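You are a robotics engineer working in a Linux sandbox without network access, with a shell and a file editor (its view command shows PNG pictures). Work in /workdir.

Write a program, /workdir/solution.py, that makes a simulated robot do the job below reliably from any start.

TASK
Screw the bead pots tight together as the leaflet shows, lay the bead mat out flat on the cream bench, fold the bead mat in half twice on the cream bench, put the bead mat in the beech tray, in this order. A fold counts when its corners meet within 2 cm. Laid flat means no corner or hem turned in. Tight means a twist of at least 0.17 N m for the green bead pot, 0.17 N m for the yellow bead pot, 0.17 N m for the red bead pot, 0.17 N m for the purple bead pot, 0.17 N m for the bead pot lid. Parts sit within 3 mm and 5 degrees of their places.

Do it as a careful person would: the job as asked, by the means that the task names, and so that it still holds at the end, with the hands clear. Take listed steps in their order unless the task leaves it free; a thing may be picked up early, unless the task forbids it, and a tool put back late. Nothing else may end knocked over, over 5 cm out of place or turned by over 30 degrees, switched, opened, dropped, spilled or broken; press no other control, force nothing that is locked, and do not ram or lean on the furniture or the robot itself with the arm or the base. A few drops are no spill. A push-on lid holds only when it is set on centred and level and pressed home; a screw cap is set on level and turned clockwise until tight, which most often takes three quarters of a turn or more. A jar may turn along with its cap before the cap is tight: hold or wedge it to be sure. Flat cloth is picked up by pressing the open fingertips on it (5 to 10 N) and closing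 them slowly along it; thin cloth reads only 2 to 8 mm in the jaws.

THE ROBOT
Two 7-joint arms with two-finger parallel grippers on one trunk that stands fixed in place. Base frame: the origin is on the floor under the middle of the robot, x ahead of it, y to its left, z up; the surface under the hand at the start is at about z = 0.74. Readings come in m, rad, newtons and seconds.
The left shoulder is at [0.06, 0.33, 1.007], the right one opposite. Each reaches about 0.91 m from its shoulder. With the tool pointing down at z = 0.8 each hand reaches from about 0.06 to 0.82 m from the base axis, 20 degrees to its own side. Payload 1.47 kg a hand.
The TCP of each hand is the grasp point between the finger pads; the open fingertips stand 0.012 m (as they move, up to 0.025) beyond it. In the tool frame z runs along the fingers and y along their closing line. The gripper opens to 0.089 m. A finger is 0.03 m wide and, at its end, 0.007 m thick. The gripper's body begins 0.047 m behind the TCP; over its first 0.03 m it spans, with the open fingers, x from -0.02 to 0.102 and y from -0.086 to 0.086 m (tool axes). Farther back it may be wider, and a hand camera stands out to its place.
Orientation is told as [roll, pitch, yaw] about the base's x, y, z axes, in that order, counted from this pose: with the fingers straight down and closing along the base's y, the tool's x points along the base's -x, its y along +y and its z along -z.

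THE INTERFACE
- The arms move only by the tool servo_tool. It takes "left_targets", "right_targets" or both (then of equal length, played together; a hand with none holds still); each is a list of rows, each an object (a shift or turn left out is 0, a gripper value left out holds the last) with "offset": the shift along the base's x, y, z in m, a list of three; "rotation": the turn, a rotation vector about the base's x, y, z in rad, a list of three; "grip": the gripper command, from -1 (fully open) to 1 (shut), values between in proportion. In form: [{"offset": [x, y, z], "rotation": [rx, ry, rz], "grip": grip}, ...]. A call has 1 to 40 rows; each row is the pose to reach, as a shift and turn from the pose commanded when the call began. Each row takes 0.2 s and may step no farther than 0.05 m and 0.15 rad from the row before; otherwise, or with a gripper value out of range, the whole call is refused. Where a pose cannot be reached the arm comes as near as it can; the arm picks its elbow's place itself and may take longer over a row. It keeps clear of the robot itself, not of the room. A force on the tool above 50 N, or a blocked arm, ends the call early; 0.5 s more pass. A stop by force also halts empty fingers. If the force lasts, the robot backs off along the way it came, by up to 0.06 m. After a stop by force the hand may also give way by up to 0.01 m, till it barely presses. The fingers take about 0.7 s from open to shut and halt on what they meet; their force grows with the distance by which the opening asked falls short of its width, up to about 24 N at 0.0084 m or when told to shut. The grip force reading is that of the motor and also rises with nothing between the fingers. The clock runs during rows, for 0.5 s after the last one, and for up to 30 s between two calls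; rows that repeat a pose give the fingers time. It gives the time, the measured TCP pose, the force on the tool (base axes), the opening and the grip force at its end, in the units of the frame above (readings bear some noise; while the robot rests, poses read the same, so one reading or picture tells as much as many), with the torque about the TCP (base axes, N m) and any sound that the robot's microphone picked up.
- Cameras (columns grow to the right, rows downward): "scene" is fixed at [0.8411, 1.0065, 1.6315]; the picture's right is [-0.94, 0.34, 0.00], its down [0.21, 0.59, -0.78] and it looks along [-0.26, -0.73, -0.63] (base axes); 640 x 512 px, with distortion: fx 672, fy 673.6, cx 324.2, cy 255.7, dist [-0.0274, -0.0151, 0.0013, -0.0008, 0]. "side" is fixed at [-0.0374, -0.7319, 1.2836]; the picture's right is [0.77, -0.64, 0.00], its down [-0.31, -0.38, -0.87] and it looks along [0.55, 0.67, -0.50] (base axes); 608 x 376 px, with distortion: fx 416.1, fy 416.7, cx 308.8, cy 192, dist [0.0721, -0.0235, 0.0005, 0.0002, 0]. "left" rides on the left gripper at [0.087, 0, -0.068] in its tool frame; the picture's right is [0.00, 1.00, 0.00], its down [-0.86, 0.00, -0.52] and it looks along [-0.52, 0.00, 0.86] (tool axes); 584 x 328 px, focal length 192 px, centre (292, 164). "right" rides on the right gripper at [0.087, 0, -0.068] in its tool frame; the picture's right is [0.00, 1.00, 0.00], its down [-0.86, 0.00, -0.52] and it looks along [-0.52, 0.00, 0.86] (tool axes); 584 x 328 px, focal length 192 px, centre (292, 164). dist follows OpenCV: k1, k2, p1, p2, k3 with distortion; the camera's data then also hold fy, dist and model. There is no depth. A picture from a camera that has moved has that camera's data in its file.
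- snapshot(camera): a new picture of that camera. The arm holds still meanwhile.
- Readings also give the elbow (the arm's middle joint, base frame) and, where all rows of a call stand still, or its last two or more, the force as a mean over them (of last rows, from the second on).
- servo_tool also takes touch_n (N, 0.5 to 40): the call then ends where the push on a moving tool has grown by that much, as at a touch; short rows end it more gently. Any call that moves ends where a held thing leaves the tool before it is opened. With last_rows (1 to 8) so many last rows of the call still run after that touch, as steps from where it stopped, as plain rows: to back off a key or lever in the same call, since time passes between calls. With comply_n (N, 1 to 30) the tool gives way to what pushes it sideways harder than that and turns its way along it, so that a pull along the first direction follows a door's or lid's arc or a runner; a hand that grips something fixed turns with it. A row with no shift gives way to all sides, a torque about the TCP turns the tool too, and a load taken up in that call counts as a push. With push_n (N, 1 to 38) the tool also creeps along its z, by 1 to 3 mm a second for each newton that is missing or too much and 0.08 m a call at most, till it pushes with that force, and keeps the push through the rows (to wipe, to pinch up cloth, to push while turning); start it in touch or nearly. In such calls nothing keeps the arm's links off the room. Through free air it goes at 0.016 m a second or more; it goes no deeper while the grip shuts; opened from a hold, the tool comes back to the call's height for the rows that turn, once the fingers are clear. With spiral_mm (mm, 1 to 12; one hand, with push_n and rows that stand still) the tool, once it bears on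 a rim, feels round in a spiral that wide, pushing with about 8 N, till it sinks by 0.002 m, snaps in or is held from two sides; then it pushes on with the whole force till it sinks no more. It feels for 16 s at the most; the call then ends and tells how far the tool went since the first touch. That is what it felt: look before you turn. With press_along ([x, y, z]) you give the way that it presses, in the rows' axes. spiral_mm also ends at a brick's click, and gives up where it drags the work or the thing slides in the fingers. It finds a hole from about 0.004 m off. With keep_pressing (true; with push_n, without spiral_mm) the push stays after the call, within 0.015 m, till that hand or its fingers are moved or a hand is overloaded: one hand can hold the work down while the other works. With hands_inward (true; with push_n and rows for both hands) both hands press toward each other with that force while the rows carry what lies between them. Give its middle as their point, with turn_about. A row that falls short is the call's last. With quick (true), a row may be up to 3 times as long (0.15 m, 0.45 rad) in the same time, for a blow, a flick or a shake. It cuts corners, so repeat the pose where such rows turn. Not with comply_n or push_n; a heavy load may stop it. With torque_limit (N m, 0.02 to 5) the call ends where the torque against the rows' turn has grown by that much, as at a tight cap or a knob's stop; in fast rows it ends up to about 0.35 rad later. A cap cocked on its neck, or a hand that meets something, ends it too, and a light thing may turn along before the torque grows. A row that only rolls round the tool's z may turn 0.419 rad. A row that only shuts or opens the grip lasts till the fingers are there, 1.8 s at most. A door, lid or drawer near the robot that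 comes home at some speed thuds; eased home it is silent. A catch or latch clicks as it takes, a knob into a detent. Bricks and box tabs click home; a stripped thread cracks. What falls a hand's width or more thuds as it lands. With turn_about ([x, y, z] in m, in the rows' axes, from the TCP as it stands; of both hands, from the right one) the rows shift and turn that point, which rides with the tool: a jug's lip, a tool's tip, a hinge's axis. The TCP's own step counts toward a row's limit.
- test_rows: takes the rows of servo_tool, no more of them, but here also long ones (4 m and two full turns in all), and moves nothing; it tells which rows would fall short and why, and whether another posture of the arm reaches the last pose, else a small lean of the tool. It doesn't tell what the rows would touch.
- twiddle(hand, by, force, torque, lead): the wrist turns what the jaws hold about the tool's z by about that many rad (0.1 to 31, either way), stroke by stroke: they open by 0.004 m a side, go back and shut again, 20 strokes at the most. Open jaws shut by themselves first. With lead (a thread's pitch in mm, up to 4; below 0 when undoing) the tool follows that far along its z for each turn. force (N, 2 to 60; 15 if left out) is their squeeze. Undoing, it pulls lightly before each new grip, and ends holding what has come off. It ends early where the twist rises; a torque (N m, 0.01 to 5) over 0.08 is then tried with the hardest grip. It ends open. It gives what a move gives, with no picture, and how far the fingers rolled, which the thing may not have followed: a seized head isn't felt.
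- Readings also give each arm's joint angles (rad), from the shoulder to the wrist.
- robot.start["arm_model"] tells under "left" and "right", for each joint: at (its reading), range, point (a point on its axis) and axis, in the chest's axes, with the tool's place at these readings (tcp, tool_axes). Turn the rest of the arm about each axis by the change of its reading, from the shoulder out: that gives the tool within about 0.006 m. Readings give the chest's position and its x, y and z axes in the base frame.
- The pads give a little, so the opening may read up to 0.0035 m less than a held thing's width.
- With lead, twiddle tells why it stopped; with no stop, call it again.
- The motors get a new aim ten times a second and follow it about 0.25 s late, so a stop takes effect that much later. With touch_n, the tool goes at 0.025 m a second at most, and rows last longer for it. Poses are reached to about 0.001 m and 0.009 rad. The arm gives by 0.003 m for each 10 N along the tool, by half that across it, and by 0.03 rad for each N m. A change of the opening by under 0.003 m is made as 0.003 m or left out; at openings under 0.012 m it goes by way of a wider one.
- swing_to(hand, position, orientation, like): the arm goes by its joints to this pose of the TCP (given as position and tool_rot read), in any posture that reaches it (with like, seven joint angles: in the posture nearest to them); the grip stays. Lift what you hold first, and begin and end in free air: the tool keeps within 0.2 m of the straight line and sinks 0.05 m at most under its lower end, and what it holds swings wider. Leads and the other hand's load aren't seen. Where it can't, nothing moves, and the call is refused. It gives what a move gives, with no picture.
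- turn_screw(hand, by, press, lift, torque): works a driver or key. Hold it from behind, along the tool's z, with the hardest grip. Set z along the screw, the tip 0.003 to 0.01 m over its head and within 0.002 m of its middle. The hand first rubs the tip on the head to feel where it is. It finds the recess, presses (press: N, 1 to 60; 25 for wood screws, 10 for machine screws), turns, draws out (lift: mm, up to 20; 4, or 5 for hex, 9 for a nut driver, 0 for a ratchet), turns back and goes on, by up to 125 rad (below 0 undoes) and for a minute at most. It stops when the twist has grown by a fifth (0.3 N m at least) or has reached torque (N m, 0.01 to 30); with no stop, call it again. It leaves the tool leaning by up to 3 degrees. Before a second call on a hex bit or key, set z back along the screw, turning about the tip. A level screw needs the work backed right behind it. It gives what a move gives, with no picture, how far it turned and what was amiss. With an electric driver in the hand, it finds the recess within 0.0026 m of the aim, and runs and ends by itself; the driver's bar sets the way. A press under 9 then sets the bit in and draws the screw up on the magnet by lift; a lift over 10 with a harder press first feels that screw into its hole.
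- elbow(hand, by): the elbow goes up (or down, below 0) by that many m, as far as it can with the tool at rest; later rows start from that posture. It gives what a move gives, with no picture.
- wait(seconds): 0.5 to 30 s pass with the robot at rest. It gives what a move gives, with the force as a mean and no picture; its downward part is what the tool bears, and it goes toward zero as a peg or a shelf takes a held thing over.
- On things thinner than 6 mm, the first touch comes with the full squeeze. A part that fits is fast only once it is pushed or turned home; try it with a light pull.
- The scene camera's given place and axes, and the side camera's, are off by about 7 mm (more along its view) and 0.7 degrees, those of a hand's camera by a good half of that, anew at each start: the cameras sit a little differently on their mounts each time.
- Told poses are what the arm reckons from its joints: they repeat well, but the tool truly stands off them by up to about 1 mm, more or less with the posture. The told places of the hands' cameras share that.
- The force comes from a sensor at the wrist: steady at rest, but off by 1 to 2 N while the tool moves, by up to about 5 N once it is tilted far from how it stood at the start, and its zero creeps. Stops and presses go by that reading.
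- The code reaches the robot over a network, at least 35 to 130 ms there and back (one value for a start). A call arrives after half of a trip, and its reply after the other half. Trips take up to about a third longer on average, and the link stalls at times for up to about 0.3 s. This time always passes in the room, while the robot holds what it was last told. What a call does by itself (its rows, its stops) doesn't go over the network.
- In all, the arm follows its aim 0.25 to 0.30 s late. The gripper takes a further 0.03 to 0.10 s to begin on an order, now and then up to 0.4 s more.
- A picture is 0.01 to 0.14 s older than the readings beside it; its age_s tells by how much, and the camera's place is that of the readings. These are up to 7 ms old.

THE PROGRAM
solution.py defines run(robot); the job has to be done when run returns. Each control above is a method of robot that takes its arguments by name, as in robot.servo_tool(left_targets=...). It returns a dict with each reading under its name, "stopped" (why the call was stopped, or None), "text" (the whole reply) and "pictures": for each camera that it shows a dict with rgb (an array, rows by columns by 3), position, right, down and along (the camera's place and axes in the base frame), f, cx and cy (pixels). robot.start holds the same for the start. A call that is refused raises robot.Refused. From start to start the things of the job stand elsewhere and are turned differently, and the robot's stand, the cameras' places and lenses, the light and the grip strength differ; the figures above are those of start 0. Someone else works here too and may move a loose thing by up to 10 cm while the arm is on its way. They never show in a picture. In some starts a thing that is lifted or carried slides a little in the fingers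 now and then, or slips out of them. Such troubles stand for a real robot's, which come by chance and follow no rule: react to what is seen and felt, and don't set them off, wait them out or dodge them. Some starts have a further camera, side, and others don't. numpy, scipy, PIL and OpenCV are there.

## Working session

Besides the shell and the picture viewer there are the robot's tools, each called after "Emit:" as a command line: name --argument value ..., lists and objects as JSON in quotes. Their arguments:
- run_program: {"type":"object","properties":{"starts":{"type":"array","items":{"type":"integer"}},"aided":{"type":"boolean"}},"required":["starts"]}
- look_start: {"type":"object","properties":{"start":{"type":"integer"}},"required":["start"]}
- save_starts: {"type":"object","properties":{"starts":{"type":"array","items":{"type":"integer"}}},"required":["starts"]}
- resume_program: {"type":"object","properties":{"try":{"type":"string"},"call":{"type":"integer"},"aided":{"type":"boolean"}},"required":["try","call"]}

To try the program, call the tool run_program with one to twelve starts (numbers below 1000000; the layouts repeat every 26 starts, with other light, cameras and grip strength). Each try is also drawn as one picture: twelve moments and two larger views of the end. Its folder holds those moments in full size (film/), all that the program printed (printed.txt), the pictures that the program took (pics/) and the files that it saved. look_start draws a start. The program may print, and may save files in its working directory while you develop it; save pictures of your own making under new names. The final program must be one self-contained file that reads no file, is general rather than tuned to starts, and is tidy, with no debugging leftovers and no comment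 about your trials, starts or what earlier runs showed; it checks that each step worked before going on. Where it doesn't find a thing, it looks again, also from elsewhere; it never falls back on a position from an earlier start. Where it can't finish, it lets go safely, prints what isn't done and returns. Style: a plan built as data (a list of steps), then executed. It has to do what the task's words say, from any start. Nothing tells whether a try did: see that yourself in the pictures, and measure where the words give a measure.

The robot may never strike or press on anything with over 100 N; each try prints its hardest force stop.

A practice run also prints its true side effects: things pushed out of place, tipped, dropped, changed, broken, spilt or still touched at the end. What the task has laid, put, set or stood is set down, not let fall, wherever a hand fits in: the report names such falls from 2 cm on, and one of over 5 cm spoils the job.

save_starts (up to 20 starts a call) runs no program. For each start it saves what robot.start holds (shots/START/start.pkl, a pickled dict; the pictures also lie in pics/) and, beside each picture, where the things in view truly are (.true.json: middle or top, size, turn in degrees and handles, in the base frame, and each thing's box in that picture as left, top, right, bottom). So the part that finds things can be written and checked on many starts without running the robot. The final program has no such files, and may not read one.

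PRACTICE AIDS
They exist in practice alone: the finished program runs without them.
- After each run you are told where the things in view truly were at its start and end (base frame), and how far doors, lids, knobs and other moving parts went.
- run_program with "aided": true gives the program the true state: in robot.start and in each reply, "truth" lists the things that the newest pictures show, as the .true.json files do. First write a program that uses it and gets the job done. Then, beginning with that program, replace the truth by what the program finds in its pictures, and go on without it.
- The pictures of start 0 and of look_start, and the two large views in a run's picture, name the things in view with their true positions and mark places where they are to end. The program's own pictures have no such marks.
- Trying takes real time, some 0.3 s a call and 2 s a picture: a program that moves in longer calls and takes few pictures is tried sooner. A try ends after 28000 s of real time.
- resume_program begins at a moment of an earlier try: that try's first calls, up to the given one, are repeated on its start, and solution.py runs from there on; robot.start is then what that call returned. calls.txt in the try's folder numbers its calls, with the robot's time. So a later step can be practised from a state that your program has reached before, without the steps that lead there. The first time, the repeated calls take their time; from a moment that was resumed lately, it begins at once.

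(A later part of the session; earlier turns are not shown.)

```bash
cd /workdir/dev; cat src/60_pots.py
```

```text
# ---------------------------------------------------------------- the bead pots

NECK, POT_WEIGHT = 0.003, 0.56
SEATING_TWIST, TIGHT_TWIST = 0.07, 0.33
LID_DEPTH, POT_DEPTH, TOWER_DEPTH, TOWER_LIFT = 0.010, 0.023, 0.030, 0.05
HOLDER = Pose(above((0.0, 0.0), TOWER_LIFT + 0.006), math.radians(-100), math.radians(78), FULL_OPENING)


def grip_depth(scene, part):
    """How far down from its top the fingertips hold a part, or the tower."""
    return LID_DEPTH if part is LID else TOWER_DEPTH if scene.top_of(part)[0] is LID else POT_DEPTH


def hang_of(scene, part, pitch=0.0):
    """How far under the TCP the foot of a held part, or of the tower, is."""
    tips = tip_length(2 * POT_RADIUS) * math.cos(pitch) + 0.015 * abs(math.sin(pitch))
    return scene.height(part) - grip_depth(scene, part) + tips


def grasps(worker, part, sides, pitches=(0.0,), liked=None):
    """The grasps that have room around a part, as (cost, side, pose), the best first."""
    scene, found = worker.scene, []
    xy = scene.places[part]
    for side in sides:
        low, high = yaw_range(side, xy)
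        poses = [Pose(above(xy, hang_of(scene, part, pitch)), yaw, pitch, width)
                 for pitch in pitches for width in (0.074, 0.062) for yaw in np.linspace(low, high, 23)]
        for pose in poses:
            if reaches(side, pose, pose.raised(0.06)):
                balls = hand_balls([pose, pose.raised(0.03), pose.raised(0.06)], pose.width)
                gap, mat_gap = scene.gap(balls, part).min(), scene.mat_gap(balls).min()
                sight_line = np.array([*above(xy - 0.045 * toward(pose.yaw), 0.02), 0.015])
                hidden = min(scene.gap(sight_line, part), scene.mat_gap(sight_line[None])[0]) < 0
                turn = abs(pose.yaw - (liked(side) if liked else worker.arms.pose(side).yaw))
                cost = (200 * max(0.02 - gap, 0) + 120 * max(0.015 - mat_gap, 0) + 0.3 * turn + 2 * abs(pose.pitch)
                        + (pose.width < 0.07) + 2 * hidden + 2 * dist(SHOULDER[side][:2], xy))
                found += [(cost, side, pose)] * bool(gap > 0.005)
    return sorted(found, key=lambda grasp: grasp[0])


def pick(worker, part, choices):
    """Takes a part or the tower by the best of choices(); returns the hand, or None if there is no choice."""
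    arms, scene = worker.arms, worker.scene
    for _ in range(8):
        if part not in scene.places:
            worker.search(part)
        if not (found := choices()):
            return None
        _, side, pose = found[0]
        worker.rest(other_side(side))
        worker.travel(side, pose.raised(0.06))
        xy = worker.locate(side, part)
        note("hover", part.name, side, round(pose.yaw, 2), pose.pitch, pose.width, xy, off(part, xy))  # dev
        if xy is None:
            worker.search(part)
            continue
        pose = pose.over(xy)
        if dist(xy, arms.at(side)[:2]) > 0.015 or scene.gap(hand_balls([pose], pose.width), part).min() < 0.003:
            continue
        arms.go(side, pose.raised(grip_depth(scene, part) + 0.008), settle=1)
        xy = None if arms.go(side, pose, step=0.01, touch_n=8) else worker.locate(side, part, close=True)
        note("down", xy, off(part, xy), arms.now["stopped"])  # dev
        if xy is not None and dist(xy, pose.at[:2]) < 0.007:
            arms.go_exactly(side, pose.over(xy))
            if abs(arms.grip(side, 0.0) - 2 * POT_RADIUS) < 0.004:
                worker.hang[side] = arms.pose(side).height
                worker.moved(part)
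                return side
            arms.grip(side, pose.width)
        arms.go(side, arms.pose(side).raised(0.06))
    raise Trouble(f"the {part.name} could not be taken")


def holds(worker, side):
    return worker.hang[side] > 0 and worker.arms.opening(side) > 2 * POT_RADIUS - 0.005


def let_go(worker, side, width=0.07):
    arms = worker.arms
    arms.ease(side)
    arms.grip(side, width)
    worker.hang[side] = 0.0
    arms.go(side, arms.pose(side).raised(0.055))


def carry(worker, side, part, goal):
    """Carries what a hand holds to a pose; if it is lost on the way, its likely place is noted."""
    arms = worker.arms
    stopped = worker.travel(side, goal)
    if holds(worker, side):
        return not stopped
    note("lost", part.name, arms.at(side), stopped)  # dev
    worker.hang[side] = 0.0
    worker.moved(part, arms.at(side))
    arms.go(side, arms.pose(side).raised(0.05, width=FULL_OPENING))
    worker.search(part)
    return False


def put_down(worker, side, part, xy):
    """Sets what a hand holds on the bench; returns whether it got there."""
    arms = worker.arms
    pose, hang = arms.pose(side), worker.hang[side]
    low, high = yaw_range(side, xy)
    poses = [pose.over(xy, hang + 0.012, yaw=yaw) for yaw in np.linspace(low, high, 23)]
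    gaps = worker.scene.gap(hand_balls([pose.raised(-0.012) for pose in poses], 0.07)).min(1)
    costs = [200 * max(0.025 - gap, 0) + 0.3 * abs(goal.yaw - pose.yaw) + 99 * (not reaches(side, goal))
             for goal, gap in zip(poses, gaps)]
    if not carry(worker, side, part, poses[np.argmin(costs)]) and not holds(worker, side):
        return False
    arms.go(side, arms.pose(side).raised(-0.024), step=0.004, touch_n=3)
    worker.moved(part, arms.at(side))
    let_go(worker, side)
    return dist(worker.scene.places[part], xy) < 0.02


def upright_reach(side, xy, margin=0.025):
    """Whether a hand reaches a place (or places) with its fingers down, from the bench to over the tower."""
    return np.minimum(*(spare_reach(side, above(xy, height)) for height in (0.03, 0.22))) > margin


def hands_for(xy):
    return [side for side in SIDES if upright_reach(side, xy, REACH_MARGIN)]


def free_place(scene, part, side, site, near):
    """A place with room, in the reach of this hand and of one that reaches the tower's site."""
    points = scene.grid.points
    served = np.any([upright_reach(hand, points) for hand in hands_for(site)], axis=0)
    away = np.linalg.norm(points - site, axis=-1)
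    score = (np.minimum(scene.room(points, part), 0.06) + np.minimum(away, 0.14)
             - 0.05 * np.linalg.norm(points - near, axis=-1) - ~(served & upright_reach(side, points)))
    return scene.grid.best(score)[0]


def shift(worker, part, site):
    """Moves a part that is hard to get at, or in the way, to an open place."""
    side = pick(worker, part, lambda: grasps(worker, part, SIDES, (0.0, 0.35, -0.35, 0.6, 0.8, 1.0)))
    if side is None:
        raise Trouble(f"no hand can get at the {part.name}")
    put_down(worker, side, part, free_place(worker.scene, part, side, site, worker.arms.at(side)[:2]))


def choose_site(scene):
    """Where the tower is built: with room for the turning hand, and in reach along with the parts."""
    points, blue = scene.grid.points, scene.places[BLUE]
    reach = {side: upright_reach(side, points, 0.035) for side in SIDES}
    fixed = np.min([scene.leaflet.outside(points) - 0.10, scene.tray.outside(points) - 0.05, scene.from_mat - 0.06,
                    -scene.bench.outside(points) - 0.07, points[..., 0] - 0.32], axis=0)
    cost = 100 * np.maximum(-fixed, 0) + 50 * ~reach["left"] + 0.6 * (np.linalg.norm(points - blue, axis=-1) > 0.004)
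    for part, xy in scene.places.items():
        away = np.linalg.norm(points - xy, axis=-1)
        served = np.any([reach[side] & (spare_reach(side, above(xy, 0.03)) > 0.02) for side in SIDES], axis=0)
        cost += 1.2 * ~served + 0.3 * away
        if part is not BLUE:
            cost += 1.5 * (away < room_needed(part)) + 8 * np.maximum(0.14 - away, 0)
    return scene.grid.best(-cost)[0]


def room_needed(part):
    """How far from the tower a part must stand to be fetched when its turn comes."""
    return (0.0, 0.075, 0.085, 0.10, 0.105, 0.105)[TOWER.index(part)]


def stand_base(worker):
    """Clears a site for the tower and stands the lowest pot on it."""
    scene = worker.scene
    site = choose_site(scene)
    note("site", site, {p.name[:3]: round(dist(xy, site), 3) for p, xy in scene.places.items()})  # dev
    for _ in range(12):
        near = [part for part in TOWER[1:] if dist(scene.places[part], site) < room_needed(part) - 0.005]
        if near:
            shift(worker, near[0], site)
        elif dist(scene.places[BLUE], site) < 0.012:
            return
        elif side := pick(worker, BLUE, lambda: grasps(worker, BLUE, hands_for(site))):
            put_down(worker, side, BLUE, site)
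        else:
            shift(worker, BLUE, site)
    raise Trouble("no site could be cleared for the tower")


def screwing_yaw(side, xy):
    """The yaw from which a hand can turn farthest clockwise."""
    return yaw_range(side, xy)[1] - 0.1


def line_up(worker, side, part):
    """Brings the held part exactly over the tower; returns whether it did."""
    arms, scene = worker.arms, worker.scene
    hang = worker.hang[side]
    for _ in range(6):
        xy = scene.places[BLUE]
        if side not in hands_for(xy):
            return False
        over = Pose(above(xy, scene.height(BLUE) + hang + 0.016), screwing_yaw(side, xy))
        if dist(arms.at(side), over.at) > 0.012 and not carry(worker, side, part, over):
            return False
        xy = worker.locate(side, BLUE, close=True)
        held, contrast = Outline(worker.look(side), [part], arms.at(side)[:2], arms.pose(side).height - hang).fit(0.006)
        note("line up", xy, off(BLUE, xy), "held", (held - arms.at(side)[:2]) * 1000, off(part, held), contrast)  # dev
        slid = (held - arms.at(side)[:2]) @ toward(over.yaw)
        if xy is None or contrast < 0.12 or abs(slid) > 0.003 or not holds(worker, side):
            return False
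        if dist(xy, held) < 0.012:
            arms.go_exactly(side, over.over(xy - slid * toward(over.yaw)).raised(-0.009))
            return True
    return False


def turn_on(worker, side):
    """Sets the held part on the tower's neck and turns it till it is seated; returns whether it went in."""
    arms, scene = worker.arms, worker.scene
    foot = scene.top_of(BLUE)[1]
    hang, start = worker.hang[side], arms.pose(side)
    arms.go(side, start.raised(-0.018), step=0.003, touch_n=3)
    arms.rows(side, [{}] * 4, push_n=10)
    first = arms.pose(side).height
    note("set on", round(first - hang - foot, 4), arms.read(side, "ft_force"), state())  # dev
    if not holds(worker, side) or abs(first - hang - foot - POT_PITCH - NECK) > 0.005:
        return False
    arms.roll({side: -4.5}, push_n=10)
    note("turned", round(first - arms.pose(side).height, 4), arms.read(side, "ft_force"), arms.read(side, "ft_torque"), state())  # dev
    for _ in range(3):
        arms.ease(side)
        arms.grip(side, 0.062)
        arms.roll({side: 2.8})
        arms.go_exactly(side, arms.pose(side).over(start.at, first - 0.001, pitch=0.0, roll=0.0))
        empty = arms.weigh(side)
        arms.grip(side, 0.0)
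        arms.rows(side, [{}] * 3, push_n=12)
        stopped = arms.roll({side: -2.8}, step=0.3, push_n=12, torque_limit=SEATING_TWIST)
        note("turned", round(first - arms.pose(side).height, 4), arms.read(side, "ft_force"), arms.read(side, "ft_torque"), round(arms.pose(side).yaw - start.yaw, 2), stopped, state())  # dev
        if stopped:
            break
    seated = arms.pose(side).over(arms.at(side), first - NECK)
    arms.go(side, seated.raised(0.007), step=0.004)
    gain = arms.weigh(side) - empty - POT_WEIGHT
    note("weigh", gain, gain / len(scene.stack))  # dev
    if gain < 0.5 * POT_WEIGHT * len(scene.stack):
        return False
    arms.go(side, seated.raised(-0.004), step=0.003, touch_n=2)
    return True


def screw_on(worker, part):
    """Fetches a part and screws it on top of the tower."""
    arms, scene = worker.arms, worker.scene
    for _ in range(6):
        side = pick(worker, part, lambda: grasps(worker, part, hands_for(scene.places[BLUE]),
                                                 liked=lambda hand: screwing_yaw(hand, scene.places[BLUE])))
        if side is None:
            shift(worker, part, scene.places[BLUE])
        elif line_up(worker, side, part) and turn_on(worker, side):
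            scene.stack.append(part)
            worker.moved(BLUE, arms.at(side))
            let_go(worker, side)
            return
        elif holds(worker, side):
            arms.go(side, arms.pose(side).raised(0.012))
            put_down(worker, side, part, free_place(scene, part, side, scene.places[BLUE], scene.places[BLUE]))
            worker.search(BLUE)
    raise Trouble(f"the {part.name} would not go on")


def holder_poses(xy):
    """Where the right hand waits beside the tower, and where it holds the lowest pot."""
    back = toward(HOLDER.yaw)
    return [HOLDER.over(xy + back * distance) for distance in (0.085, 0.011)]


def tightening_place(scene, near):
    grid = Grid(scene.bench.low + 0.07, scene.bench.high - 0.07, 0.02)
    places = grid.points.reshape(-1, 2)
    places = places[(spare_reach("left", above(places, 0.22)) > 0.03) & (places[:, 0] > 0.34) & (places[:, 1] < 0.42)]

    def cost(xy):
        poses = holder_poses(xy)
        balls = np.concatenate([hand_balls(poses, FULL_OPENING).reshape(-1, 4), [(*above(xy, 0.02), 0.04)],
                                [(*above(xy, 0.2), 0.11)]])
        gap = min(scene.gap(balls, BLUE).min(), scene.mat_gap(balls).min())
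        return (100 * max(0.02 - gap, 0) + 9 * (not reaches("right", *poses)) + dist(xy, near)
                + 2 * dist(xy, (0.47, 0.02)))

    return min(places, key=cost)


def tighten(worker):
    """One hand holds the lowest pot while the other twists the lid, which tightens every joint between them."""
    arms, scene = worker.arms, worker.scene
    for _ in range(5):
        if "left" not in hands_for(scene.places[BLUE]):
            shift(worker, BLUE, np.array([0.45, 0.1]))
        place = tightening_place(scene, scene.places[BLUE])
        square = yaws_like("left", place, HOLDER.yaw)[-1]
        if not pick(worker, BLUE, lambda: grasps(worker, BLUE, ["left"], liked=lambda hand: square + 0.9)):
            continue
        standing = Pose(above(place, worker.hang["left"]), square + 0.9)
        waiting, holding = holder_poses(place)
        if carry(worker, "left", BLUE, standing.raised(0.008)):
            arms.go("left", standing.raised(-0.012), step=0.004, touch_n=3)
            worker.travel("right", waiting.raised(0.1))
            arms.go("right", waiting, step=0.025)
            arms.go("left", standing.over(place, arms.pose("left").height + TOWER_LIFT), step=0.012, settle=1)
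            tight = holds(worker, "left") and twist_held(worker, holding, standing.raised(TOWER_LIFT), square - 0.8)
            arms.go("right", waiting, step=0.02)
            if holds(worker, "left"):
                arms.go("left", standing.raised(0.012), step=0.012)
            worker.rest("right")
            if holds(worker, "left"):
                put_down(worker, "left", BLUE, parking_place(scene) if tight else place)
            else:
                worker.hang["left"] = 0.0
                worker.search(BLUE)
            if tight:
                return
    raise Trouble("the tower could not be tightened")


def regrip(arms, side, pose):
    arms.grip(side, 0.062)
    arms.roll({side: pose.yaw - arms.pose(side).yaw})
    arms.go_exactly(side, pose)
    arms.grip(side, 0.0)


def twist_held(worker, holding, lifted, last_yaw):
    """Shuts the right hand on the lifted tower and twists the lid with the left; returns whether it is tight."""
    arms, twist = worker.arms, 0.0
    if arms.go("right", holding, step=0.015, settle=1, touch_n=10):
        return False
    slack = arms.read("left", "ft_torque")[2]
    if abs(arms.grip("right", 0.0) - 2 * POT_RADIUS) < 0.004:
        note("holding", arms.read("left", "ft_force"), arms.read("right", "ft_force"), slack, arms.read("right", "elbow"), state())  # dev
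        for turn in range(30):
            if turn == 0 or arms.pose("left").yaw < last_yaw:
                regrip(arms, "left", lifted.raised(TOWER_DEPTH - LID_DEPTH))
            arms.roll({"left": -0.3 if twist < 0.25 else -0.15}, step=0.075, settle=1)
            twist = arms.read("left", "ft_torque")[2] - slack
            note("twist", round(twist, 3), round(arms.pose("left").yaw - last_yaw, 2), arms.read("right", "ft_torque"), state())  # dev
            if twist > TIGHT_TWIST or any(abs(arms.opening(side) - 2 * POT_RADIUS) > 0.004 for side in SIDES):
                break
        regrip(arms, "left", lifted)
    arms.grip("right", FULL_OPENING)
    return twist > TIGHT_TWIST


def parking_place(scene):
    """Where the finished tower is farthest from the work on the mat."""
    points, near, line = scene.grid.points, scene.bench.low[0], mat_line(scene)
    work = [Box(np.array([near + 0.18, line - 0.2]), np.array([0.40, 0.84])),
            Box(np.array([near + 0.1, line + 0.2]), np.array([0.26, 0.44]))]
    score = (np.min([np.minimum(box.outside(points), 0.22) for box in work] + [scene.from_mat], axis=0)
             + 3 * np.minimum(scene.room(points, BLUE), 0.06) - ~upright_reach("left", points))
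    return scene.grid.best(score)[0]


def mat_line(scene):
    """The y about which the mat is laid out: as near straight ahead as the tray allows."""
    return max(0.0, scene.tray.corners[:, 1].max() + 0.23)
```

```bash
cd /workdir/dev; cat src/70_cloth.py
```

```text
# ---------------------------------------------------------------- handling the mat

DRAG_HEIGHT = 0.031
ALONG_X, ALONG_Y = np.eye(2)


@dataclass(frozen=True)
class Pinch:
    """Where the fingers meet and which way they open; if it is one-sided, only the finger ahead moves."""
    xy: np.ndarray
    across: np.ndarray
    width: float = 0.04
    one_sided: bool = False

    @property
    def slide(self):
        """The hand's shift for each unit by which the jaws open."""
        return self.across / 2 * self.one_sided


def bring_hands(worker, poses):
    """Brings one or both hands to their poses through free air; a hand that is in the way goes first."""
    arms = worker.arms
    for side in sorted(poses, key=lambda side: -dist(poses[side].at, arms.at(other_side(side)))):
        other = other_side(side)
        if dist(poses[side].at[:2], arms.at(other)[:2]) < 0.2 and not pinching(worker, other) and (
                other not in poses or dist(poses[other].at, arms.at(other)) > 0.01):
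            worker.rest(other)
        worker.travel(side, poses[side], settle=0)


def look_down(worker, spots, height=0.25):
    """Views of the bench from above, {side: place to look at}."""
    poses = {}
    for side, xy in spots.items():
        pose = Pose(above((max(xy[0] + 0.07, 0.22 + 0.8 * height), xy[1]), height), 0.0, 0.4, 0.0)
        while not reaches(side, pose):
            pose = pose.over(pose.at[:2] + 0.02 * unit(SHOULDER[side][:2] - pose.at[:2]), pitch=pose.pitch * 0.85)
        poses[side] = replace(pose, yaw=float(np.clip(0.0, *yaw_range(side, pose.at))))
    bring_hands(worker, poses)
    worker.arms.follow({side: [pose] for side, pose in poses.items()}, settle=1)
    return [worker.look(side) for side in spots]


def outline_of_mat(worker, views, height=0.002):
    scene = worker.scene
    shape = Shape(views, Grid(scene.bench.low - 0.04, scene.bench.high - (0.06, 0.0), 0.002), height)
    if shape.found:
        scene.note_mat(shape.grid.value(shape.mask, scene.grid.points) > 0.5)
    show(worker, views, shape)  # dev
    return shape


def see_mat(worker, height=0.002):
    """Looks at the mat with both hands empty, from more places till all of it is seen."""
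    scene, views = worker.scene, []
    for forward, aside in ((0.0, 0.0), (-0.06, 0.06), (0.05, -0.06), (0.0, 0.35), (0.0, -0.35)):
        x, y = scene.mat_at + (forward, aside)
        sides = [side for side in SIDES if OUTWARD[side] * y > -0.22]
        views += look_down(worker, {side: (x, y + OUTWARD[side] * 0.13 * (len(sides) - 1)) for side in sides})
        shape = outline_of_mat(worker, views, height)
        if shape.whole or (shape.found and scene.bench.outside(shape.rim).max() > 0):
            break
    if not shape.found:
        raise Trouble("the bead mat is nowhere to be seen")
    return shape


def pinching(worker, side):
    return side in worker.pinches and 0.0006 < worker.arms.opening(side) < 0.022


def touch_poses(worker, spots, width, margin=REACH_MARGIN, dip=0.0):
    """Poses with the fingertips just over the bench, {side: (place, way in which the jaws open)}, that have room.

    With a dip, the hand is rolled by that angle, so that the finger ahead is the lower one.
    """
    def options(side, xy, across):
        for yaw in yaws_like(side, xy, heading(across) + math.pi / 2, math.pi):
            pose = leaned(side, Pose(above(xy, tip_length(width) + 0.004), yaw, width=width), margin)
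            yield replace(pose, roll=dip * (square_to(across) @ toward(yaw))) if dip else pose

    def cost(poses):
        balls = {side: hand_balls([pose], width)[0] for side, pose in poses.items()}
        gap = min(worker.scene.gap(own[own[:, 3] > 0.01]).min() for own in balls.values())
        balls = {side: balls.get(side, worker.balls(side)) for side in SIDES}
        return (100 * max(0.02 - gap, 0) + 100 * max(0.04 - apart(*balls.values()).min(), 0)
                + 0.1 * sum(abs(pose.yaw - OUTWARD[side] * (math.pi if dip else 1.2)) for side, pose in poses.items()))

    choices = itertools.product(*(options(side, *spot) for side, spot in spots.items()))
    return min((dict(zip(spots, poses)) for poses in choices), key=cost)


def touch_down(worker, poses):
    """Lowers the hands to their poses, or till they bear on the mat."""
    arms = worker.arms
    bring_hands(worker, {side: pose.raised(0.07) for side, pose in poses.items()})
    arms.follow({side: [pose.raised(0.025)] for side, pose in poses.items()}, step=0.025, settle=1)
    if any(dist(arms.at(side), pose.raised(0.025).at) > 0.012 for side, pose in poses.items()):
        raise Setback("a hand cannot get at the bead mat")
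    arms.follow({side: [pose] for side, pose in poses.items()}, step=0.005, settle=1, touch_n=12)


def work_jaws(arms, slides, widths, force):
    """Presses the fingertips on and takes the jaws through some openings, while each hand slides along."""
    arms.call("servo_tool", push_n=force, **{
        f"{side}_targets": [{}] * 4 + [{"grip": grip_value(width), "offset": [*(slide * (width - widths[0])), 0.0]}
                                       for width in (*widths[1:], widths[-1])] for side, slide in slides.items()})


def pinch(worker, pinches, dip=0.0):
    """Pinches the mat, {side: Pinch}; a hand that comes up empty tries once more, wider and harder."""
    arms = worker.arms
    for wider in (0.0, 0.015):
        empty = {side: grip for side, grip in pinches.items() if not pinching(worker, side)}
        if empty:
            width = min(max(grip.width for grip in empty.values()) + wider, FULL_OPENING)
            touch_down(worker, touch_poses(worker, {side: (grip.xy + grip.slide * width, grip.across)
                                                    for side, grip in empty.items()}, width, dip=dip))
            work_jaws(arms, {side: grip.slide for side, grip in empty.items()}, np.linspace(width, 0, 8 + 4 * (width > 0.06)),
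                      10 if wider else 8)
            worker.pinches.update(empty)
            arms.follow({side: [arms.pose(side).raised(0.012)] for side in empty}, step=0.012)
            note("pinched", {side: (arms.opening(side), round(arms.pose(side).height, 4)) for side in empty})  # dev
    if not all(pinching(worker, side) for side in pinches):
        raise Setback("the bead mat could not be pinched")


def move_mat(worker, paths, step=0.03, settle=0, upright=True):
    """Takes the pinching hands through lists of poses."""
    stopped = worker.arms.persist(paths, step, settle, upright)
    if not all(pinching(worker, side) for side in paths):
        raise Setback("the bead mat slipped from the fingers")
    if stopped:
        raise Setback("a hand could not follow its way with the bead mat")


def turned_yaw(side, xy, yaw):
    """The yaw in the wrist's range that is the same as a yaw, or nearest to it."""
    low, high = yaw_range(side, xy)
    return float(np.clip((low + high) / 2 + wrap(yaw - (low + high) / 2), low - 0.15, high + 0.15))


def hang_by_one(worker, side, xy, height, turn):
    """Lifts the mat with one hand and lets it hang over a place, turned by an angle."""
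    pose = worker.arms.pose(side)
    lifted = pose.over(pose.at, height)
    move_mat(worker, {side: [lifted, lifted.over(xy, yaw=turned_yaw(side, xy, pose.yaw + turn))]}, settle=3)


def hands_line(arms):
    """The middle between the hands, the heading from the right one to the left one, and their distance."""
    left, right = (arms.at(side)[:2] for side in SIDES)
    return (left + right) / 2, math.pi / 2 + wrap(heading(left - right) - math.pi / 2), dist(left, right)


def swing(worker, stations, span=None, step=0.03, settle=0, right_higher=0.0):
    """Takes both pinching hands through stations: (x and y of their middle, heading of their line, height)."""
    poses = {side: worker.arms.pose(side) for side in SIDES}
    middle, angle, now = hands_line(worker.arms)
    stations = np.array([(*middle, angle, poses["left"].height), *stations])
    stations = np.concatenate([np.linspace(a, b, 2 + int(abs(b[2] - a[2]) / 0.3))[1:] for a, b in zip(stations, stations[1:])])
    move_mat(worker, {side: [Pose(above((x, y) + OUTWARD[side] * (span or now) / 2 * toward(turned), height),
                                  pose.yaw + turned - angle).raised(right_higher * (side == "right"))
                             for x, y, turned, height in stations]
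                      for side, pose in poses.items()}, step, settle)


def draw_taut(worker, longest, tension):
    """Moves the pinching hands apart till the mat pulls."""
    arms = worker.arms
    poses = {side: arms.pose(side) for side in SIDES}
    _, angle, span = hands_line(arms)
    way = toward(angle)

    def pull():
        return (arms.read("right", "ft_force") - arms.read("left", "ft_force"))[:2] @ way

    arms.rows("left", [{}] * 3)
    loose, gain, pulls = pull(), 0.0, []
    while span + gain < longest and pull() - loose < tension:
        gain += 0.005 * tension
        move_mat(worker, {side: [pose.over(pose.at[:2] + OUTWARD[side] * gain / 2 * way)]
                          for side, pose in poses.items()}, settle=2)
        pulls.append(round(float(pull() - loose), 1))  # dev
    note("span", span + gain, pulls[-4:], len(pulls), mat_state(True))  # dev


def hang_by_two(worker, ahead, height, slack=0.0):
    """Lifts the mat with both hands and hangs it along the bench's edge, so far ahead of it."""
    middle, angle, span = hands_line(worker.arms)
    place = (worker.scene.bench.low[0] + ahead, mat_line(worker.scene))
    swing(worker, [(*middle, angle, height * 0.9), (*place, math.pi / 2, height)], span - slack, settle=1)


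def draw_along(worker, stations):
    """Draws the mat that both hands hold through stations: (distance ahead of the bench's edge, height)."""
    scene = worker.scene
    edge, y = scene.bench.low[0], mat_line(scene)
    swing(worker, [(edge + ahead, y, math.pi / 2, height) for ahead, height in stations], step=0.022, settle=1)
    worker.trailing = ALONG_X * np.sign(stations[-2][0] - stations[-1][0])
    scene.mat_at = np.array([edge + stations[-1][0], y]) + 0.1 * worker.trailing
    note("laid", mat_state(True))  # dev


def release(worker, sides):
    """Opens the fingers where they are and lifts them clear."""
    arms = worker.arms
    arms.call("servo_tool", **{f"{side}_targets": [{"grip": grip_value(0.035)}] for side in sides})
    arms.follow({side: [arms.pose(side).raised(0.07)] for side in sides}, step=0.03)
    for side in sides:
        del worker.pinches[side]


def lay_down(worker, side, end, way, run):
    """Lowers the mat that hangs from one hand while moving along a way, so that it trails behind."""
    pose = worker.arms.pose(side)
    stations = ((run, pose.height - 0.015), (run - 0.12, pose.height - 0.055), (0.04, DRAG_HEIGHT + 0.008), (0.0, DRAG_HEIGHT))
    note("hung", mat_state(True))  # dev
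    move_mat(worker, {side: [pose.over(end - way * back, height) for back, height in stations]}, step=0.025, settle=1)
    worker.scene.mat_at = end - way * pose.height / 2
    note("laid", mat_state(True))  # dev


def spread_out(worker, sides):
    """Lets go by opening the fingertips on the bench, which draws the pleat out again."""
    arms, slides = worker.arms, {}
    for side in sides:
        across = toward(arms.pose(side).yaw + math.pi / 2)
        outward = np.sign(across @ (arms.at(side) - arms.at(other_side(side)))[:2])
        slides[side] = outward * across / 2 * worker.pinches.pop(side).one_sided
    arms.follow({side: [arms.pose(side).over(arms.at(side), tip_length(0) + 0.003)] for side in sides}, step=0.01)
    work_jaws(arms, slides, np.linspace(0, 0.05, 7), 5)
    arms.follow({side: [arms.pose(side).raised(0.08)] for side in sides}, step=0.03)


def slip_off(worker, way, wipe):
    """Lets go of a fold; the trailing finger stays where it is, then wipes the pleat over."""
    arms, width = worker.arms, 0.027
    rows = [{"grip": grip_value(width * share), "offset": [*(way * width / 2 * share), 0.0]} for share in (0.33, 0.66, 1, 1)]
    rows += [{"offset": [*(way * (width / 2 + wipe * share)), rise]}
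             for share, rise in ((0.33, 0.002), (0.66, 0.004), (1, 0.008), (1, 0.04), (1, 0.075))]
    arms.call("servo_tool", **{f"{side}_targets": rows for side in worker.pinches})
    worker.pinches.clear()


def abandon_mat(worker):
    """Brings what a hand still holds of the mat over the bench, lowers it, lets go and lifts the hands clear."""
    arms, scene = worker.arms, worker.scene
    keeper = next((side for side in SIDES if pinching(worker, side) and arms.pose(side).height > 0.07), None)
    for side in set(worker.pinches) - {keeper}:
        release(worker, [side])
    if keeper:
        pose, outward = arms.pose(keeper), OUTWARD[keeper] * ALONG_Y
        scene.mat_at = np.array([scene.bench.low[0] + 0.17, mat_line(scene)])
        worker.rest(other_side(keeper))
        stations = (pose.at, 0.4), (scene.mat_at - 0.1 * outward, 0.4), (scene.mat_at + 0.2 * outward, 0.05)
        arms.persist({keeper: [pose.over(*station) for station in stations]}, step=0.025)
        release(worker, [keeper])
    for side in SIDES:
        if arms.pose(side).height < 0.1:
            arms.go(side, arms.pose(side).over(arms.at(side), 0.12))


def stroke(worker, strokes, width=0.0, force=4):
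    """Presses the fingertips on the mat, abreast if they are open, and draws them along, {side: (start, shift)}."""
    arms = worker.arms
    touch_down(worker, touch_poses(worker, {side: (start, square_to(shift) if width else shift)
                                            for side, (start, shift) in strokes.items()}, width, 0.04))
    arms.call("servo_tool", push_n=force, **{
        f"{side}_targets": [{}] * 5 + [{"offset": [*(share * shift), 0.0]} for share in np.linspace(0, 1, 7)]
        for side, (_, shift) in strokes.items()})
    arms.follow({side: [arms.pose(side).raised(0.07)] for side in strokes}, step=0.03)
```

```bash
cd /workdir/dev; cat src/80_mat.py src/90_plan.py
```

```text
# ---------------------------------------------------------------- laying the mat flat

MAT_DIAGONAL = math.hypot(MAT_LONG, MAT_SHORT)
TIP_DEPTH = 0.026
LAYING_MOVES = 40


def square_to(way):
    return np.array([-way[1], way[0]])


def tip_pinch(xy, inward):
    return Pinch(xy + TIP_DEPTH * inward, square_to(inward), 0.044)


def hem_pinch(tip, partner):
    """A pinch by a corner that closes along the hem which leads to another corner."""
    arm, other = tip.arms_toward(partner)
    along = unit(partner - tip.xy)
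    inward = square_to(along) * np.sign(square_to(along) @ other)
    along = arm if abs(arm @ inward) < 0.2 else along
    return Pinch(tip.xy + 0.046 * along + 0.018 * inward, -along, 0.04, one_sided=True)


def loose_tip(worker, shape):
    """The tip of a heap that is most likely a corner of the mat and that the left hand can get at."""
    scene = worker.scene

    def merit(tip):
        inside = tip.xy + TIP_DEPTH * tip.inward
        cramped = max(0.06 - scene.gap(np.array([*above(inside, 0.02), 0.0])), 0, scene.bench.outside(inside) + 0.02)
        trails = tip.angle < 2.0 and tip.inward @ worker.trailing < -0.6
        return (dist(tip.xy, shape.centre) - 0.04 * max(tip.angle - 1.6, 0) + 0.12 * trails - 3 * cramped
                + 3 * min(spare_reach("left", above(inside, 0.03)), 0))

    return max(shape.tips(widest=math.pi), key=merit)


def trail_out(worker, tip):
    """Hangs the mat by a tip and trails it out to the left; returns the tip at its far end."""
    arms, scene = worker.arms, worker.scene
    end = np.array([scene.bench.low[0] + 0.14, min(scene.bench.high[1] - 0.07, mat_line(scene) + 0.36, 0.64)])
    worker.rest("right")
    pinch(worker, {"left": tip_pinch(tip.xy, tip.inward)})
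    hang_by_one(worker, "left", end - 0.52 * ALONG_Y, MAT_DIAGONAL + 0.005, -math.pi / 2 - heading(tip.inward))
    lay_down(worker, "left", end, ALONG_Y, 0.52)
    shape = outline_of_mat(worker, look_down(worker, {"right": end - 0.36 * ALONG_Y}))
    if not shape.found:
        raise Setback("the bead mat's far end is not to be seen")
    return max(shape.tips(widest=math.pi), key=lambda far: dist(far.xy, arms.at("left")[:2]))


def hang_diagonal(worker, shape):
    """Finds a diagonal by trailing the mat, draws it taut and lays it down, so that the other corners trail."""
    tip = trail_out(worker, loose_tip(worker, shape))
    diagonal = worker.arms.at("left")[:2] - tip.xy
    if diagonal[1] < 0.2:
        raise Setback("the bead mat stays bunched up")
    pinch(worker, {"right": tip_pinch(tip.xy, unit(tip.inward + unit(diagonal)))})
    hang_by_two(worker, 0.1, 0.26, slack=0.012)
    draw_taut(worker, MAT_DIAGONAL - 2 * TIP_DEPTH - 0.008, 2.0)
    draw_along(worker, ((-0.05, 0.26), (-0.05, 0.16), (0.1, 0.06), (0.225, DRAG_HEIGHT)))
    spread_out(worker, SIDES)


def hem_flaw(hem):
    """How unlike a long hem that lies straight the line between two tips is."""
    left, right = hem
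    bends = [math.acos(min(tip.arms_toward(other.xy)[0] @ unit(other.xy - tip.xy), 1)) for tip, other in (hem, hem[::-1])]
    return (sum(bends) + 0.7 * sum(abs(tip.angle - math.pi / 2) for tip in hem)
            + 15 * abs(dist(left.xy, right.xy) - MAT_LONG + 0.005))


def crossing(hem, other):
    """Where two hems cross, well away from their ends; or None."""
    a, b, c, d = (tip.xy for tip in (*hem, *other))
    shares = np.linalg.lstsq(np.array([b - a, c - d]).T, c - a, rcond=None)[0]
    return a + shares[0] * (b - a) if np.abs(shares - 0.5).max() < 0.42 else None


def hem_shows(view, hem, notch):
    """How clearly a hem shows, near a notch in the outline, as a dark line on the layer under it."""
    way, cell = unit(hem[0].xy - hem[1].xy), 0.0006
    along, across = np.meshgrid(np.arange(-0.1, 0.1, cell), np.arange(-0.016, 0.016, cell), indexing="ij")
    points = above(notch + along[..., None] * way + across[..., None] * square_to(way), 0.003)
    on_mat = ndimage.minimum_filter(view.sample(mat_share(view) * view.clear, points) > 0.6, 15)
    lines = on_mat * ndimage.gaussian_filter(view.sample(view.light, points), (2, 1.6), order=(0, 2))
    best = np.zeros(lines.shape[1])
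    for row in lines[::5]:
        best = ndimage.maximum_filter1d(best, 3) + row
    note("shows", round(best.max(), 3), hem[0].xy.round(2), hem[1].xy.round(2))  # dev
    return best.max()


def graspable(scene, hem):
    """Whether two corners lie so that each hand can get at one."""
    left, right = (tip.xy for tip in hem)
    return (dist(left, right) > 0.26 and unit(left - right)[1] > 0.4
            and all(scene.bench.outside(tip.xy + TIP_DEPTH * tip.inward) < -0.008
                    and spare_reach(side, above(tip.xy, 0.03)) > -0.08 for side, tip in zip(SIDES, hem)))


def free_hem(worker, shape):
    """Two corners, the left one first, with a long hem between them that nothing lies on; or None."""
    def flaw(hem):
        return hem_flaw(hem) + 0.8 * (worker.trailing @ (hem[0].xy + hem[1].xy - 2 * shape.centre) < 0)

    hems = sorted(itertools.combinations(sorted(shape.tips(), key=lambda tip: -tip.xy[1]), 2), key=flaw)
    note("hems", [(round(float(flaw(hem)), 2), (hem[0].xy * 100).round().tolist(), (hem[1].xy * 100).round().tolist()) for hem in hems[:2]])  # dev
    if not hems or flaw(hems[0]) > 2.0:
        return None
    best = hems[0]
    for rival in hems[1:]:
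        notch = crossing(best, rival)
        if notch is not None and hem_flaw(rival) < 2.6 and 0.4 < shape.share < 0.7:
            view = look_down(worker, {"left" if notch[1] > 0 else "right": notch}, 0.085)[0]
            show_notch(view, notch)  # dev
            best = max((best, rival), key=lambda hem: hem_shows(view, hem, notch))
            break
    return best if graspable(worker.scene, best) else None


def lay_by_hem(worker, shape, hem, overturn=False):
    """Hangs the mat by a long hem and lays it out with that hem leading, if need be on its other face."""
    left, right = hem
    near = square_to(left.xy - right.xy) @ (shape.centre - right.xy) < 0 and not overturn
    pinch(worker, {"left": hem_pinch(left, right.xy), "right": hem_pinch(right, left.xy)})
    hang_by_two(worker, 0.32 if near else 0.1, 0.28, slack=0.012)
    draw_taut(worker, MAT_LONG - 0.06, 1.2)
    if near:
        draw_along(worker, ((0.32, 0.27), (0.2, 0.2), (0.07, DRAG_HEIGHT + 0.012), (0.045, DRAG_HEIGHT)))
        spread_out(worker, SIDES)
    elif overturn:
        draw_along(worker, ((-0.07, 0.27), (-0.07, 0.19), (0.17, 0.07), (0.25, 0.055)))
        release(worker, SIDES)
    else:
        draw_along(worker, ((-0.03, 0.27), (-0.03, 0.17), (0.17, DRAG_HEIGHT + 0.012), (0.275, DRAG_HEIGHT)))
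        spread_out(worker, SIDES)


def scrape(worker, shape, hem):
    """Draws the mat by its sound hem over the bench's edge, which opens a flap under it or turns that one up."""
    left, right = hem
    lay_by_hem(worker, shape, hem, overturn=square_to(left.xy - right.xy) @ (shape.centre - right.xy) < 0)


def sound_hem(worker, shape):
    """The long hem that has no blunt corner, or None."""
    for ends in ([0, 1], [3, 2]):
        if not shape.blunt[ends].any():
            hem = tuple(min(shape.tips(), key=lambda tip: dist(tip.xy, corner)) for corner in shape.corners[ends])
            if hem_flaw(hem) < 1.2 and graspable(worker.scene, hem):
                return hem
    return None


def brush(worker, shape):
    """Brushes outward just above the mat where most of a corner is missing, to turn back a flap that lies on top."""
    creases = [(shape.rim[np.argmin(np.linalg.norm(shape.rim - corner, axis=1))], corner) for corner in shape.box.corners]
    crease, corner = max(creases, key=lambda pair: dist(*pair))
    way, side = unit(corner - crease), "left" if corner[1] > shape.centre[1] else "right"
    worker.rest(other_side(side))
    poses = touch_poses(worker, {side: (2 * crease - corner - 0.035 * way, way)}, 0.0)
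    touch_down(worker, poses)
    end = leaned(side, poses[side].over(corner))
    worker.arms.go(side, end, end.raised(0.07), step=0.012)


def smooth(worker, shape):
    """Strokes the two corners of the side that lacks most apart."""
    first = np.argmax(shape.lacks)
    ends = sorted(shape.corners[[first, (first + 1) % 4]], key=heading, reverse=True)
    strokes = {}
    for side, corner, other in zip(SIDES, ends, ends[::-1]):
        outward = unit(corner - shape.centre)
        strokes[side] = corner - 0.024 * outward, 0.03 * unit(unit(corner - other) + 0.25 * outward)
    stroke(worker, strokes)


def fetch(worker, shape):
    """Lifts the mat off the tray and lays it on the bench."""
    worker.rest("left")
    pinch(worker, {"right": Pinch(shape.centre, ALONG_Y)})
    hang_by_one(worker, "right", shape.centre, 0.3, 0.0)
    abandon_mat(worker)


def next_move(worker, shape, moves, gain):
    """What to do next to a mat that has had some moves, with the arguments for it; None once it lies flat."""
    bench = worker.scene.bench
    strokes = len(list(itertools.takewhile(lambda move: move is smooth, reversed(moves))))
    spread = shape.share > 0.86 and bench.outside(shape.rim).max() < 0.01 and shape.rim[:, 0].max() < bench.low[0] + 0.34
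    note("flat?", round(shape.share, 3), (shape.lacks * 1000).round(), round(shape.dents * 1000), shape.blunt * 1)  # dev
    if worker.scene.tray.outside(shape.centre) < 0.03:
        return fetch, ()
    if spread and shape.blunt.any() and (shape.lacks.max() > 0.0155 or shape.dents > 0.014):
        if moves[-1:] != [brush]:
            return brush, ()
        if scrape not in moves[-3:] and (hem := sound_hem(worker, shape)):
            return scrape, (hem,)
    elif spread:
        if shape.share > 0.955 and shape.lacks.max() < 0.013 + 0.001 * strokes and shape.dents < 0.011 + 0.001 * strokes:
            return None
        if strokes < 3 and shape.lacks.max() < 0.045 and (not strokes or gain > 0.01 or shape.lacks.max() < 0.025):
            return smooth, ()
    strip = shape.share > 0.47 and shape.box.size[0] * shape.box.size[1] < 0.6 * MAT_LONG * MAT_SHORT
    hopeful = strip or shape.share > 0.65 or moves[-1:] in ([hang_diagonal], [scrape]) or (moves and gain > 0.06)
    since = list(itertools.takewhile(lambda move: move is not hang_diagonal, reversed(moves)))
    if hopeful and since.count(lay_by_hem) < 4 and (hem := free_hem(worker, shape)):
        return lay_by_hem, (hem,)
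    return hang_diagonal, ()


def lay_flat(worker):
    """Hangs the mat by a diagonal, then by its long hems, and smooths it, till all of it lies open."""
    moves, share = [], 0.0
    for _ in range(LAYING_MOVES):
        shape = see_mat(worker)
        choice, share = next_move(worker, shape, moves, shape.share - share), shape.share
        if choice is None:
            return
        move, arguments = choice
        moves.append(move)
        note("ACT", move.__name__.split("_")[-1])  # dev
        try:
            move(worker, shape, *arguments)
        except Setback:
            note("setback", sys.exc_info()[1])  # dev
            abandon_mat(worker)
    raise Trouble("the bead mat would not lie flat")


# ---------------------------------------------------------------- folding the mat and putting it away

EDGE_DEPTH, FROM_HEM, SLANT = 0.044, 0.044, 0.8


def see_tray(worker):
    """Looks at the tray from above, from more places if it is not where it was."""
    scene, views = worker.scene, []
    for aside in (0.0, 0.12, -0.12):
        views += look_down(worker, {"right": scene.tray.centre + aside * ALONG_Y})
        if tray := find_tray(views, scene.bench, scene.tray):
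            note("tray", tray.centre, round(tray.yaw, 3), DEV["truth"].get("beech tray", {}).get("centre"), DEV["truth"].get("beech tray", {}).get("yaw"))  # dev
            scene.tray = tray
            return tray
    raise Trouble("the tray is nowhere to be seen")


def left_rim(tray):
    """The middle of the tray's left rim, and the way that leads out of the tray over it."""
    out, depth = max(((toward(tray.yaw + turn * math.pi / 2), tray.size[turn % 2]) for turn in range(4)),
                     key=lambda option: option[0][1])
    return tray.centre + out * depth / 2, out


def check_fold(shape, size):
    """Layers that miss each other make the outline larger than the packet, or dent it."""
    over = shape.box.size - size
    note("folded?", (over * 1000).round(1), round(shape.share, 3), round(shape.dents * 1000), layers(), "GAP", gaps())  # dev
    if over.max() > 0.016 or over.min() < -0.022 or shape.dents > 0.016:
        raise Setback("the corners of the fold do not meet")


def lopsided(worker, side):
    """How much more of the mat lies beyond a hand that pinches its middle line than before it."""
    arms, view = worker.arms, worker.look(side)
    inward = unit(arms.at(other_side(side)) - arms.at(side))[:2]
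    depths, spans = np.meshgrid(np.arange(0.01, 0.06, 0.01), np.arange(0.06, 0.16, 0.001), indexing="ij")
    beyond, before = (view.sample(mat_share(view), above(arms.at(side)[:2] + depths[..., None] * inward + sign * spans[..., None]
                                                         * square_to(inward) * OUTWARD[side], 0.002)) > 0.5 for sign in (1, -1))
    return 0.001 * np.median(beyond.sum(1) - before.sum(1))


def fold_lengthwise(worker):
    """Lifts the mat by its middle line, so that the halves hang together, and lays it with one end on the tray's rim."""
    see_tray(worker)
    near_left, near_right, far_right, far_left = see_mat(worker).corners
    name_layers(far_left, near_left, near_right, far_right)  # dev
    ends = {"left": (near_left + far_left) / 2, "right": (near_right + far_right) / 2}
    along = unit(ends["left"] - ends["right"])
    pinch(worker, {side: Pinch(end - 0.02 * OUTWARD[side] * along + 0.0015 * square_to(along), square_to(along))
                   for side, end in ends.items()})
    misses = [lopsided(worker, side) for side in SIDES]
    note("lopsided", np.array(misses) * 1000, true_flanks(worker))  # dev
    if max(map(abs, misses)) > 0.02:
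        raise Setback("the bead mat was not taken by its middle")
    lay_strip(worker)
    check_fold(see_mat(worker), (MAT_LONG + 0.005, MAT_SHORT / 2 + 0.005))


def lay_strip(worker):
    """Lowers the doubled mat beside the bench and draws it up over the edge."""
    middle, angle, _ = hands_line(worker.arms)
    swing(worker, [(*middle, angle, 0.18)])
    draw_along(worker, ((-0.045, 0.19), (-0.045, 0.1), (0.055, DRAG_HEIGHT + 0.012), (0.21, DRAG_HEIGHT)))
    note("drawn", layers(True))  # dev
    slip_off(worker, ALONG_X, 0.02)
    worker.scene.mat_at -= 0.04 * worker.trailing


def take_edge(worker, side, edge, inward, dip):
    """One finger pins all layers down while the other, coming along the bench, turns their edge up against it."""
    worker.rest(other_side(side))
    tip = edge + EDGE_DEPTH * inward
    pinch(worker, {side: Pinch(tip, -inward, EDGE_DEPTH + 0.012, one_sided=True)}, dip)
    closeup(worker, side)  # dev
    return tip


def slanting(side, tip, height, way, tilt):
    """A shut hand with its fingertips at a place and its fingers slanting down along a way (or, below zero, against it)."""
    pose = Pose(np.zeros(3), wrap(heading(way) - math.pi / 2) + OUTWARD[side] * math.pi, roll=-tilt)
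    return replace(pose, at=above(tip, height) - tip_length(0) * pose.axes[:, 2])


def drawn_off(pose):
    """Where a slanting hand stands once it has left the edge that it held."""
    return pose.over(pose.at[:2] - 0.052 * unit(pose.axes[:2, 2]), pose.height + 0.02)


def slanted(side, tip, height, way, tilt):
    """A shut hand that slants as much as its reach allows, up to a tilt."""
    poses = [slanting(side, tip, height, way, less) for less in np.linspace(tilt, math.copysign(0.15, tilt), 14)]
    return next((pose for pose in poses if reaches(side, pose, drawn_off(pose))), poses[-1])


def draw_off(worker, side, width):
    """Opens a slanting hand a little and draws it off the mat."""
    arms = worker.arms
    pose = arms.pose(side)
    back = drawn_off(pose)
    arms.go(side, pose.raised(0.002, width=width / 2), pose.raised(0.003, width=width), settle=1)
    note("opened", layers(True))  # dev
    arms.go(side, back, back.raised(0.05, roll=pose.roll * 0.6), leaned(side, back.raised(0.1, roll=0.0)), step=0.02)
    worker.pinches.clear()


@contextlib.contextmanager
def pinned(worker, xy, way):
    """Meanwhile the right hand's fingertips, slanting along a way, hold the mat down, if they get there."""
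    arms = worker.arms
    poses = [slanting("right", xy - back * way, 0.003, way, tilt)
             for back in (0.0, 0.025, 0.05) for tilt in np.arange(0.45, 1.05, 0.05)]
    pose = next((replace(pose, width=0.0) for pose in poses if reaches("right", pose, pose.raised(0.06))), None)
    if pose and not worker.travel("right", pose.raised(0.06), settle=0):
        arms.go("right", pose.raised(0.016), step=0.015)
        arms.go("right", pose, step=0.005, settle=1, touch_n=4)
    note("pin", pose and pose.roll, arms.read("right", "ft_force"), arms.pose("right").height, layers(True))  # dev
    yield
    if pose:
        arms.go("right", arms.pose("right").raised(0.06), step=0.02)


def fold_across(worker):
    """Takes both layers of the right end and turns them over, like a page, on to the left end."""
    strip = see_mat(worker)
    near_left, near_right, far_right, far_left = strip.corners
    along = toward(strip.box.yaw)
    tip = take_edge(worker, "left", near_right + FROM_HEM * unit(far_right - near_right), along, F2["dip"])
    goal = near_left + FROM_HEM * unit(far_left - near_left) - (EDGE_DEPTH + F2["extra"]) * along
    last = slanted("left", goal, 0.015, along, -SLANT).roll
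    move_mat(worker, {"left": [slanting("left", tip + (goal - tip) * (1 - math.cos(math.pi * share)) / 2,
                                        0.015 + 0.105 * math.sin(math.pi * share), along, -last * share)
                               for share in np.linspace(0.1, 1, 10)]}, step=0.02, settle=1, upright=False)
    note("turned", last, worker.arms.opening("left"), layers(True))  # dev
    with pinned(worker, goal - 0.05 * along, along):
        draw_off(worker, "left", 0.016)
    worker.scene.mat_at = goal - 0.04 * along
    check_fold(see_mat(worker), (MAT_LONG / 2, MAT_SHORT / 2))


def put_in_tray(worker):
    """Takes the packet by its fold and draws it over the tray's rim, so that its layers trail together."""
    tray = see_tray(worker)
    packet = see_mat(worker).box
    along, (_, out) = toward(packet.yaw), left_rim(tray)
    side = "right" if spare_reach("right", above(packet.centre, 0.03)) > REACH_MARGIN else "left"
    tip = take_edge(worker, side, packet.place((-packet.size[0] / 2, 0.0)), along, 0.06)
    end = tray.centre - (MAT_LONG / 4 - 0.026) * out + square_to(out) * np.clip(tray.centre[0] - 0.52, 0, 0.03)
    stations = ((tip - 0.04 * along, 0.065, along, 0.5), (end + 0.17 * out, 0.065, out, SLANT),
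                (end + 0.07 * out, 0.065, out, SLANT), (end + 0.02 * out, 0.04, out, SLANT), (end, 0.02, out, SLANT))
    note("taken", layers(True))  # dev
    move_mat(worker, {side: [slanted(side, *station) for station in stations]}, step=0.018, settle=1, upright=False)
    note("laid", worker.arms.read(side, "ft_force"), layers(True))  # dev
    draw_off(worker, side, 0.02)
    worker.scene.mat_at = tray.centre
    shape = see_mat(worker, TRAY_FLOOR + 0.004)
    note("in tray", tray.outside(shape.rim).max())  # dev
    check_fold(shape, (MAT_LONG / 2, MAT_SHORT / 2))
    if tray.outside(shape.rim).max() > 0:
        raise Setback("the bead mat hangs over the tray's rim")


F2 = dict(dip=0.085, extra=-0.012)
# ---------------------------------------------------------------- the plan

@dataclass(frozen=True)
class Step:
    """What is done, by which action, and the action to go back to after a setback."""
    words: str
    action: object
    arguments: tuple = ()
    back_to: object = None


PLAN = [
    Step("find the things on the bench", survey),
    Step(f"stand the {BLUE.name} in the open", stand_base),
    *(Step(f"screw on the {part.name}", screw_on, (part,)) for part in TOWER[1:]),
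    Step("tighten the tower and stand it aside", tighten),
    Step("lay the bead mat out flat", lay_flat),
    Step("fold the bead mat once", fold_lengthwise, back_to=lay_flat),
    Step("fold the bead mat again", fold_across, back_to=lay_flat),
    Step("put the bead mat in the tray", put_in_tray, back_to=lay_flat),
]
SETBACKS = 6


def carry_out(worker, undone):
    """Works off a list of steps, which is kept up to date."""
    setbacks = 0
    while undone:
        step = undone[0]
        note("STEP", step.words)  # dev
        try:
            step.action(worker, *step.arguments)
            del undone[0]
        except Setback as setback:
            setbacks += 1
            note("SETBACK", setback)  # dev
            if step.back_to is None or setbacks > SETBACKS:
                raise
            print(f"Laying the bead mat out again: {setback}.")
            abandon_mat(worker)
            undone[:] = PLAN[[earlier.action for earlier in PLAN].index(step.back_to):]


def stand_clear(worker):
    """Sets down whatever the hands still hold and lifts them clear."""
    arms = worker.arms
    for side in SIDES:
        if holds(worker, side):
            arms.go(side, arms.pose(side).over(arms.at(side), worker.hang[side] - 0.01), step=0.005, touch_n=3)
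            let_go(worker, side)
    abandon_mat(worker)


def run(robot):
    worker, undone = Worker(robot), list(PLAN)
    try:
        carry_out(worker, undone)
        print("The job is done.")
    except (Trouble, robot.Refused) as trouble:
        note("TROUBLE", trouble)  # dev
        print(f"Stopped: {trouble}. Not done: " + "; ".join(step.words for step in undone) + ".")
        with contextlib.suppress(Trouble, robot.Refused):
            stand_clear(worker)
```

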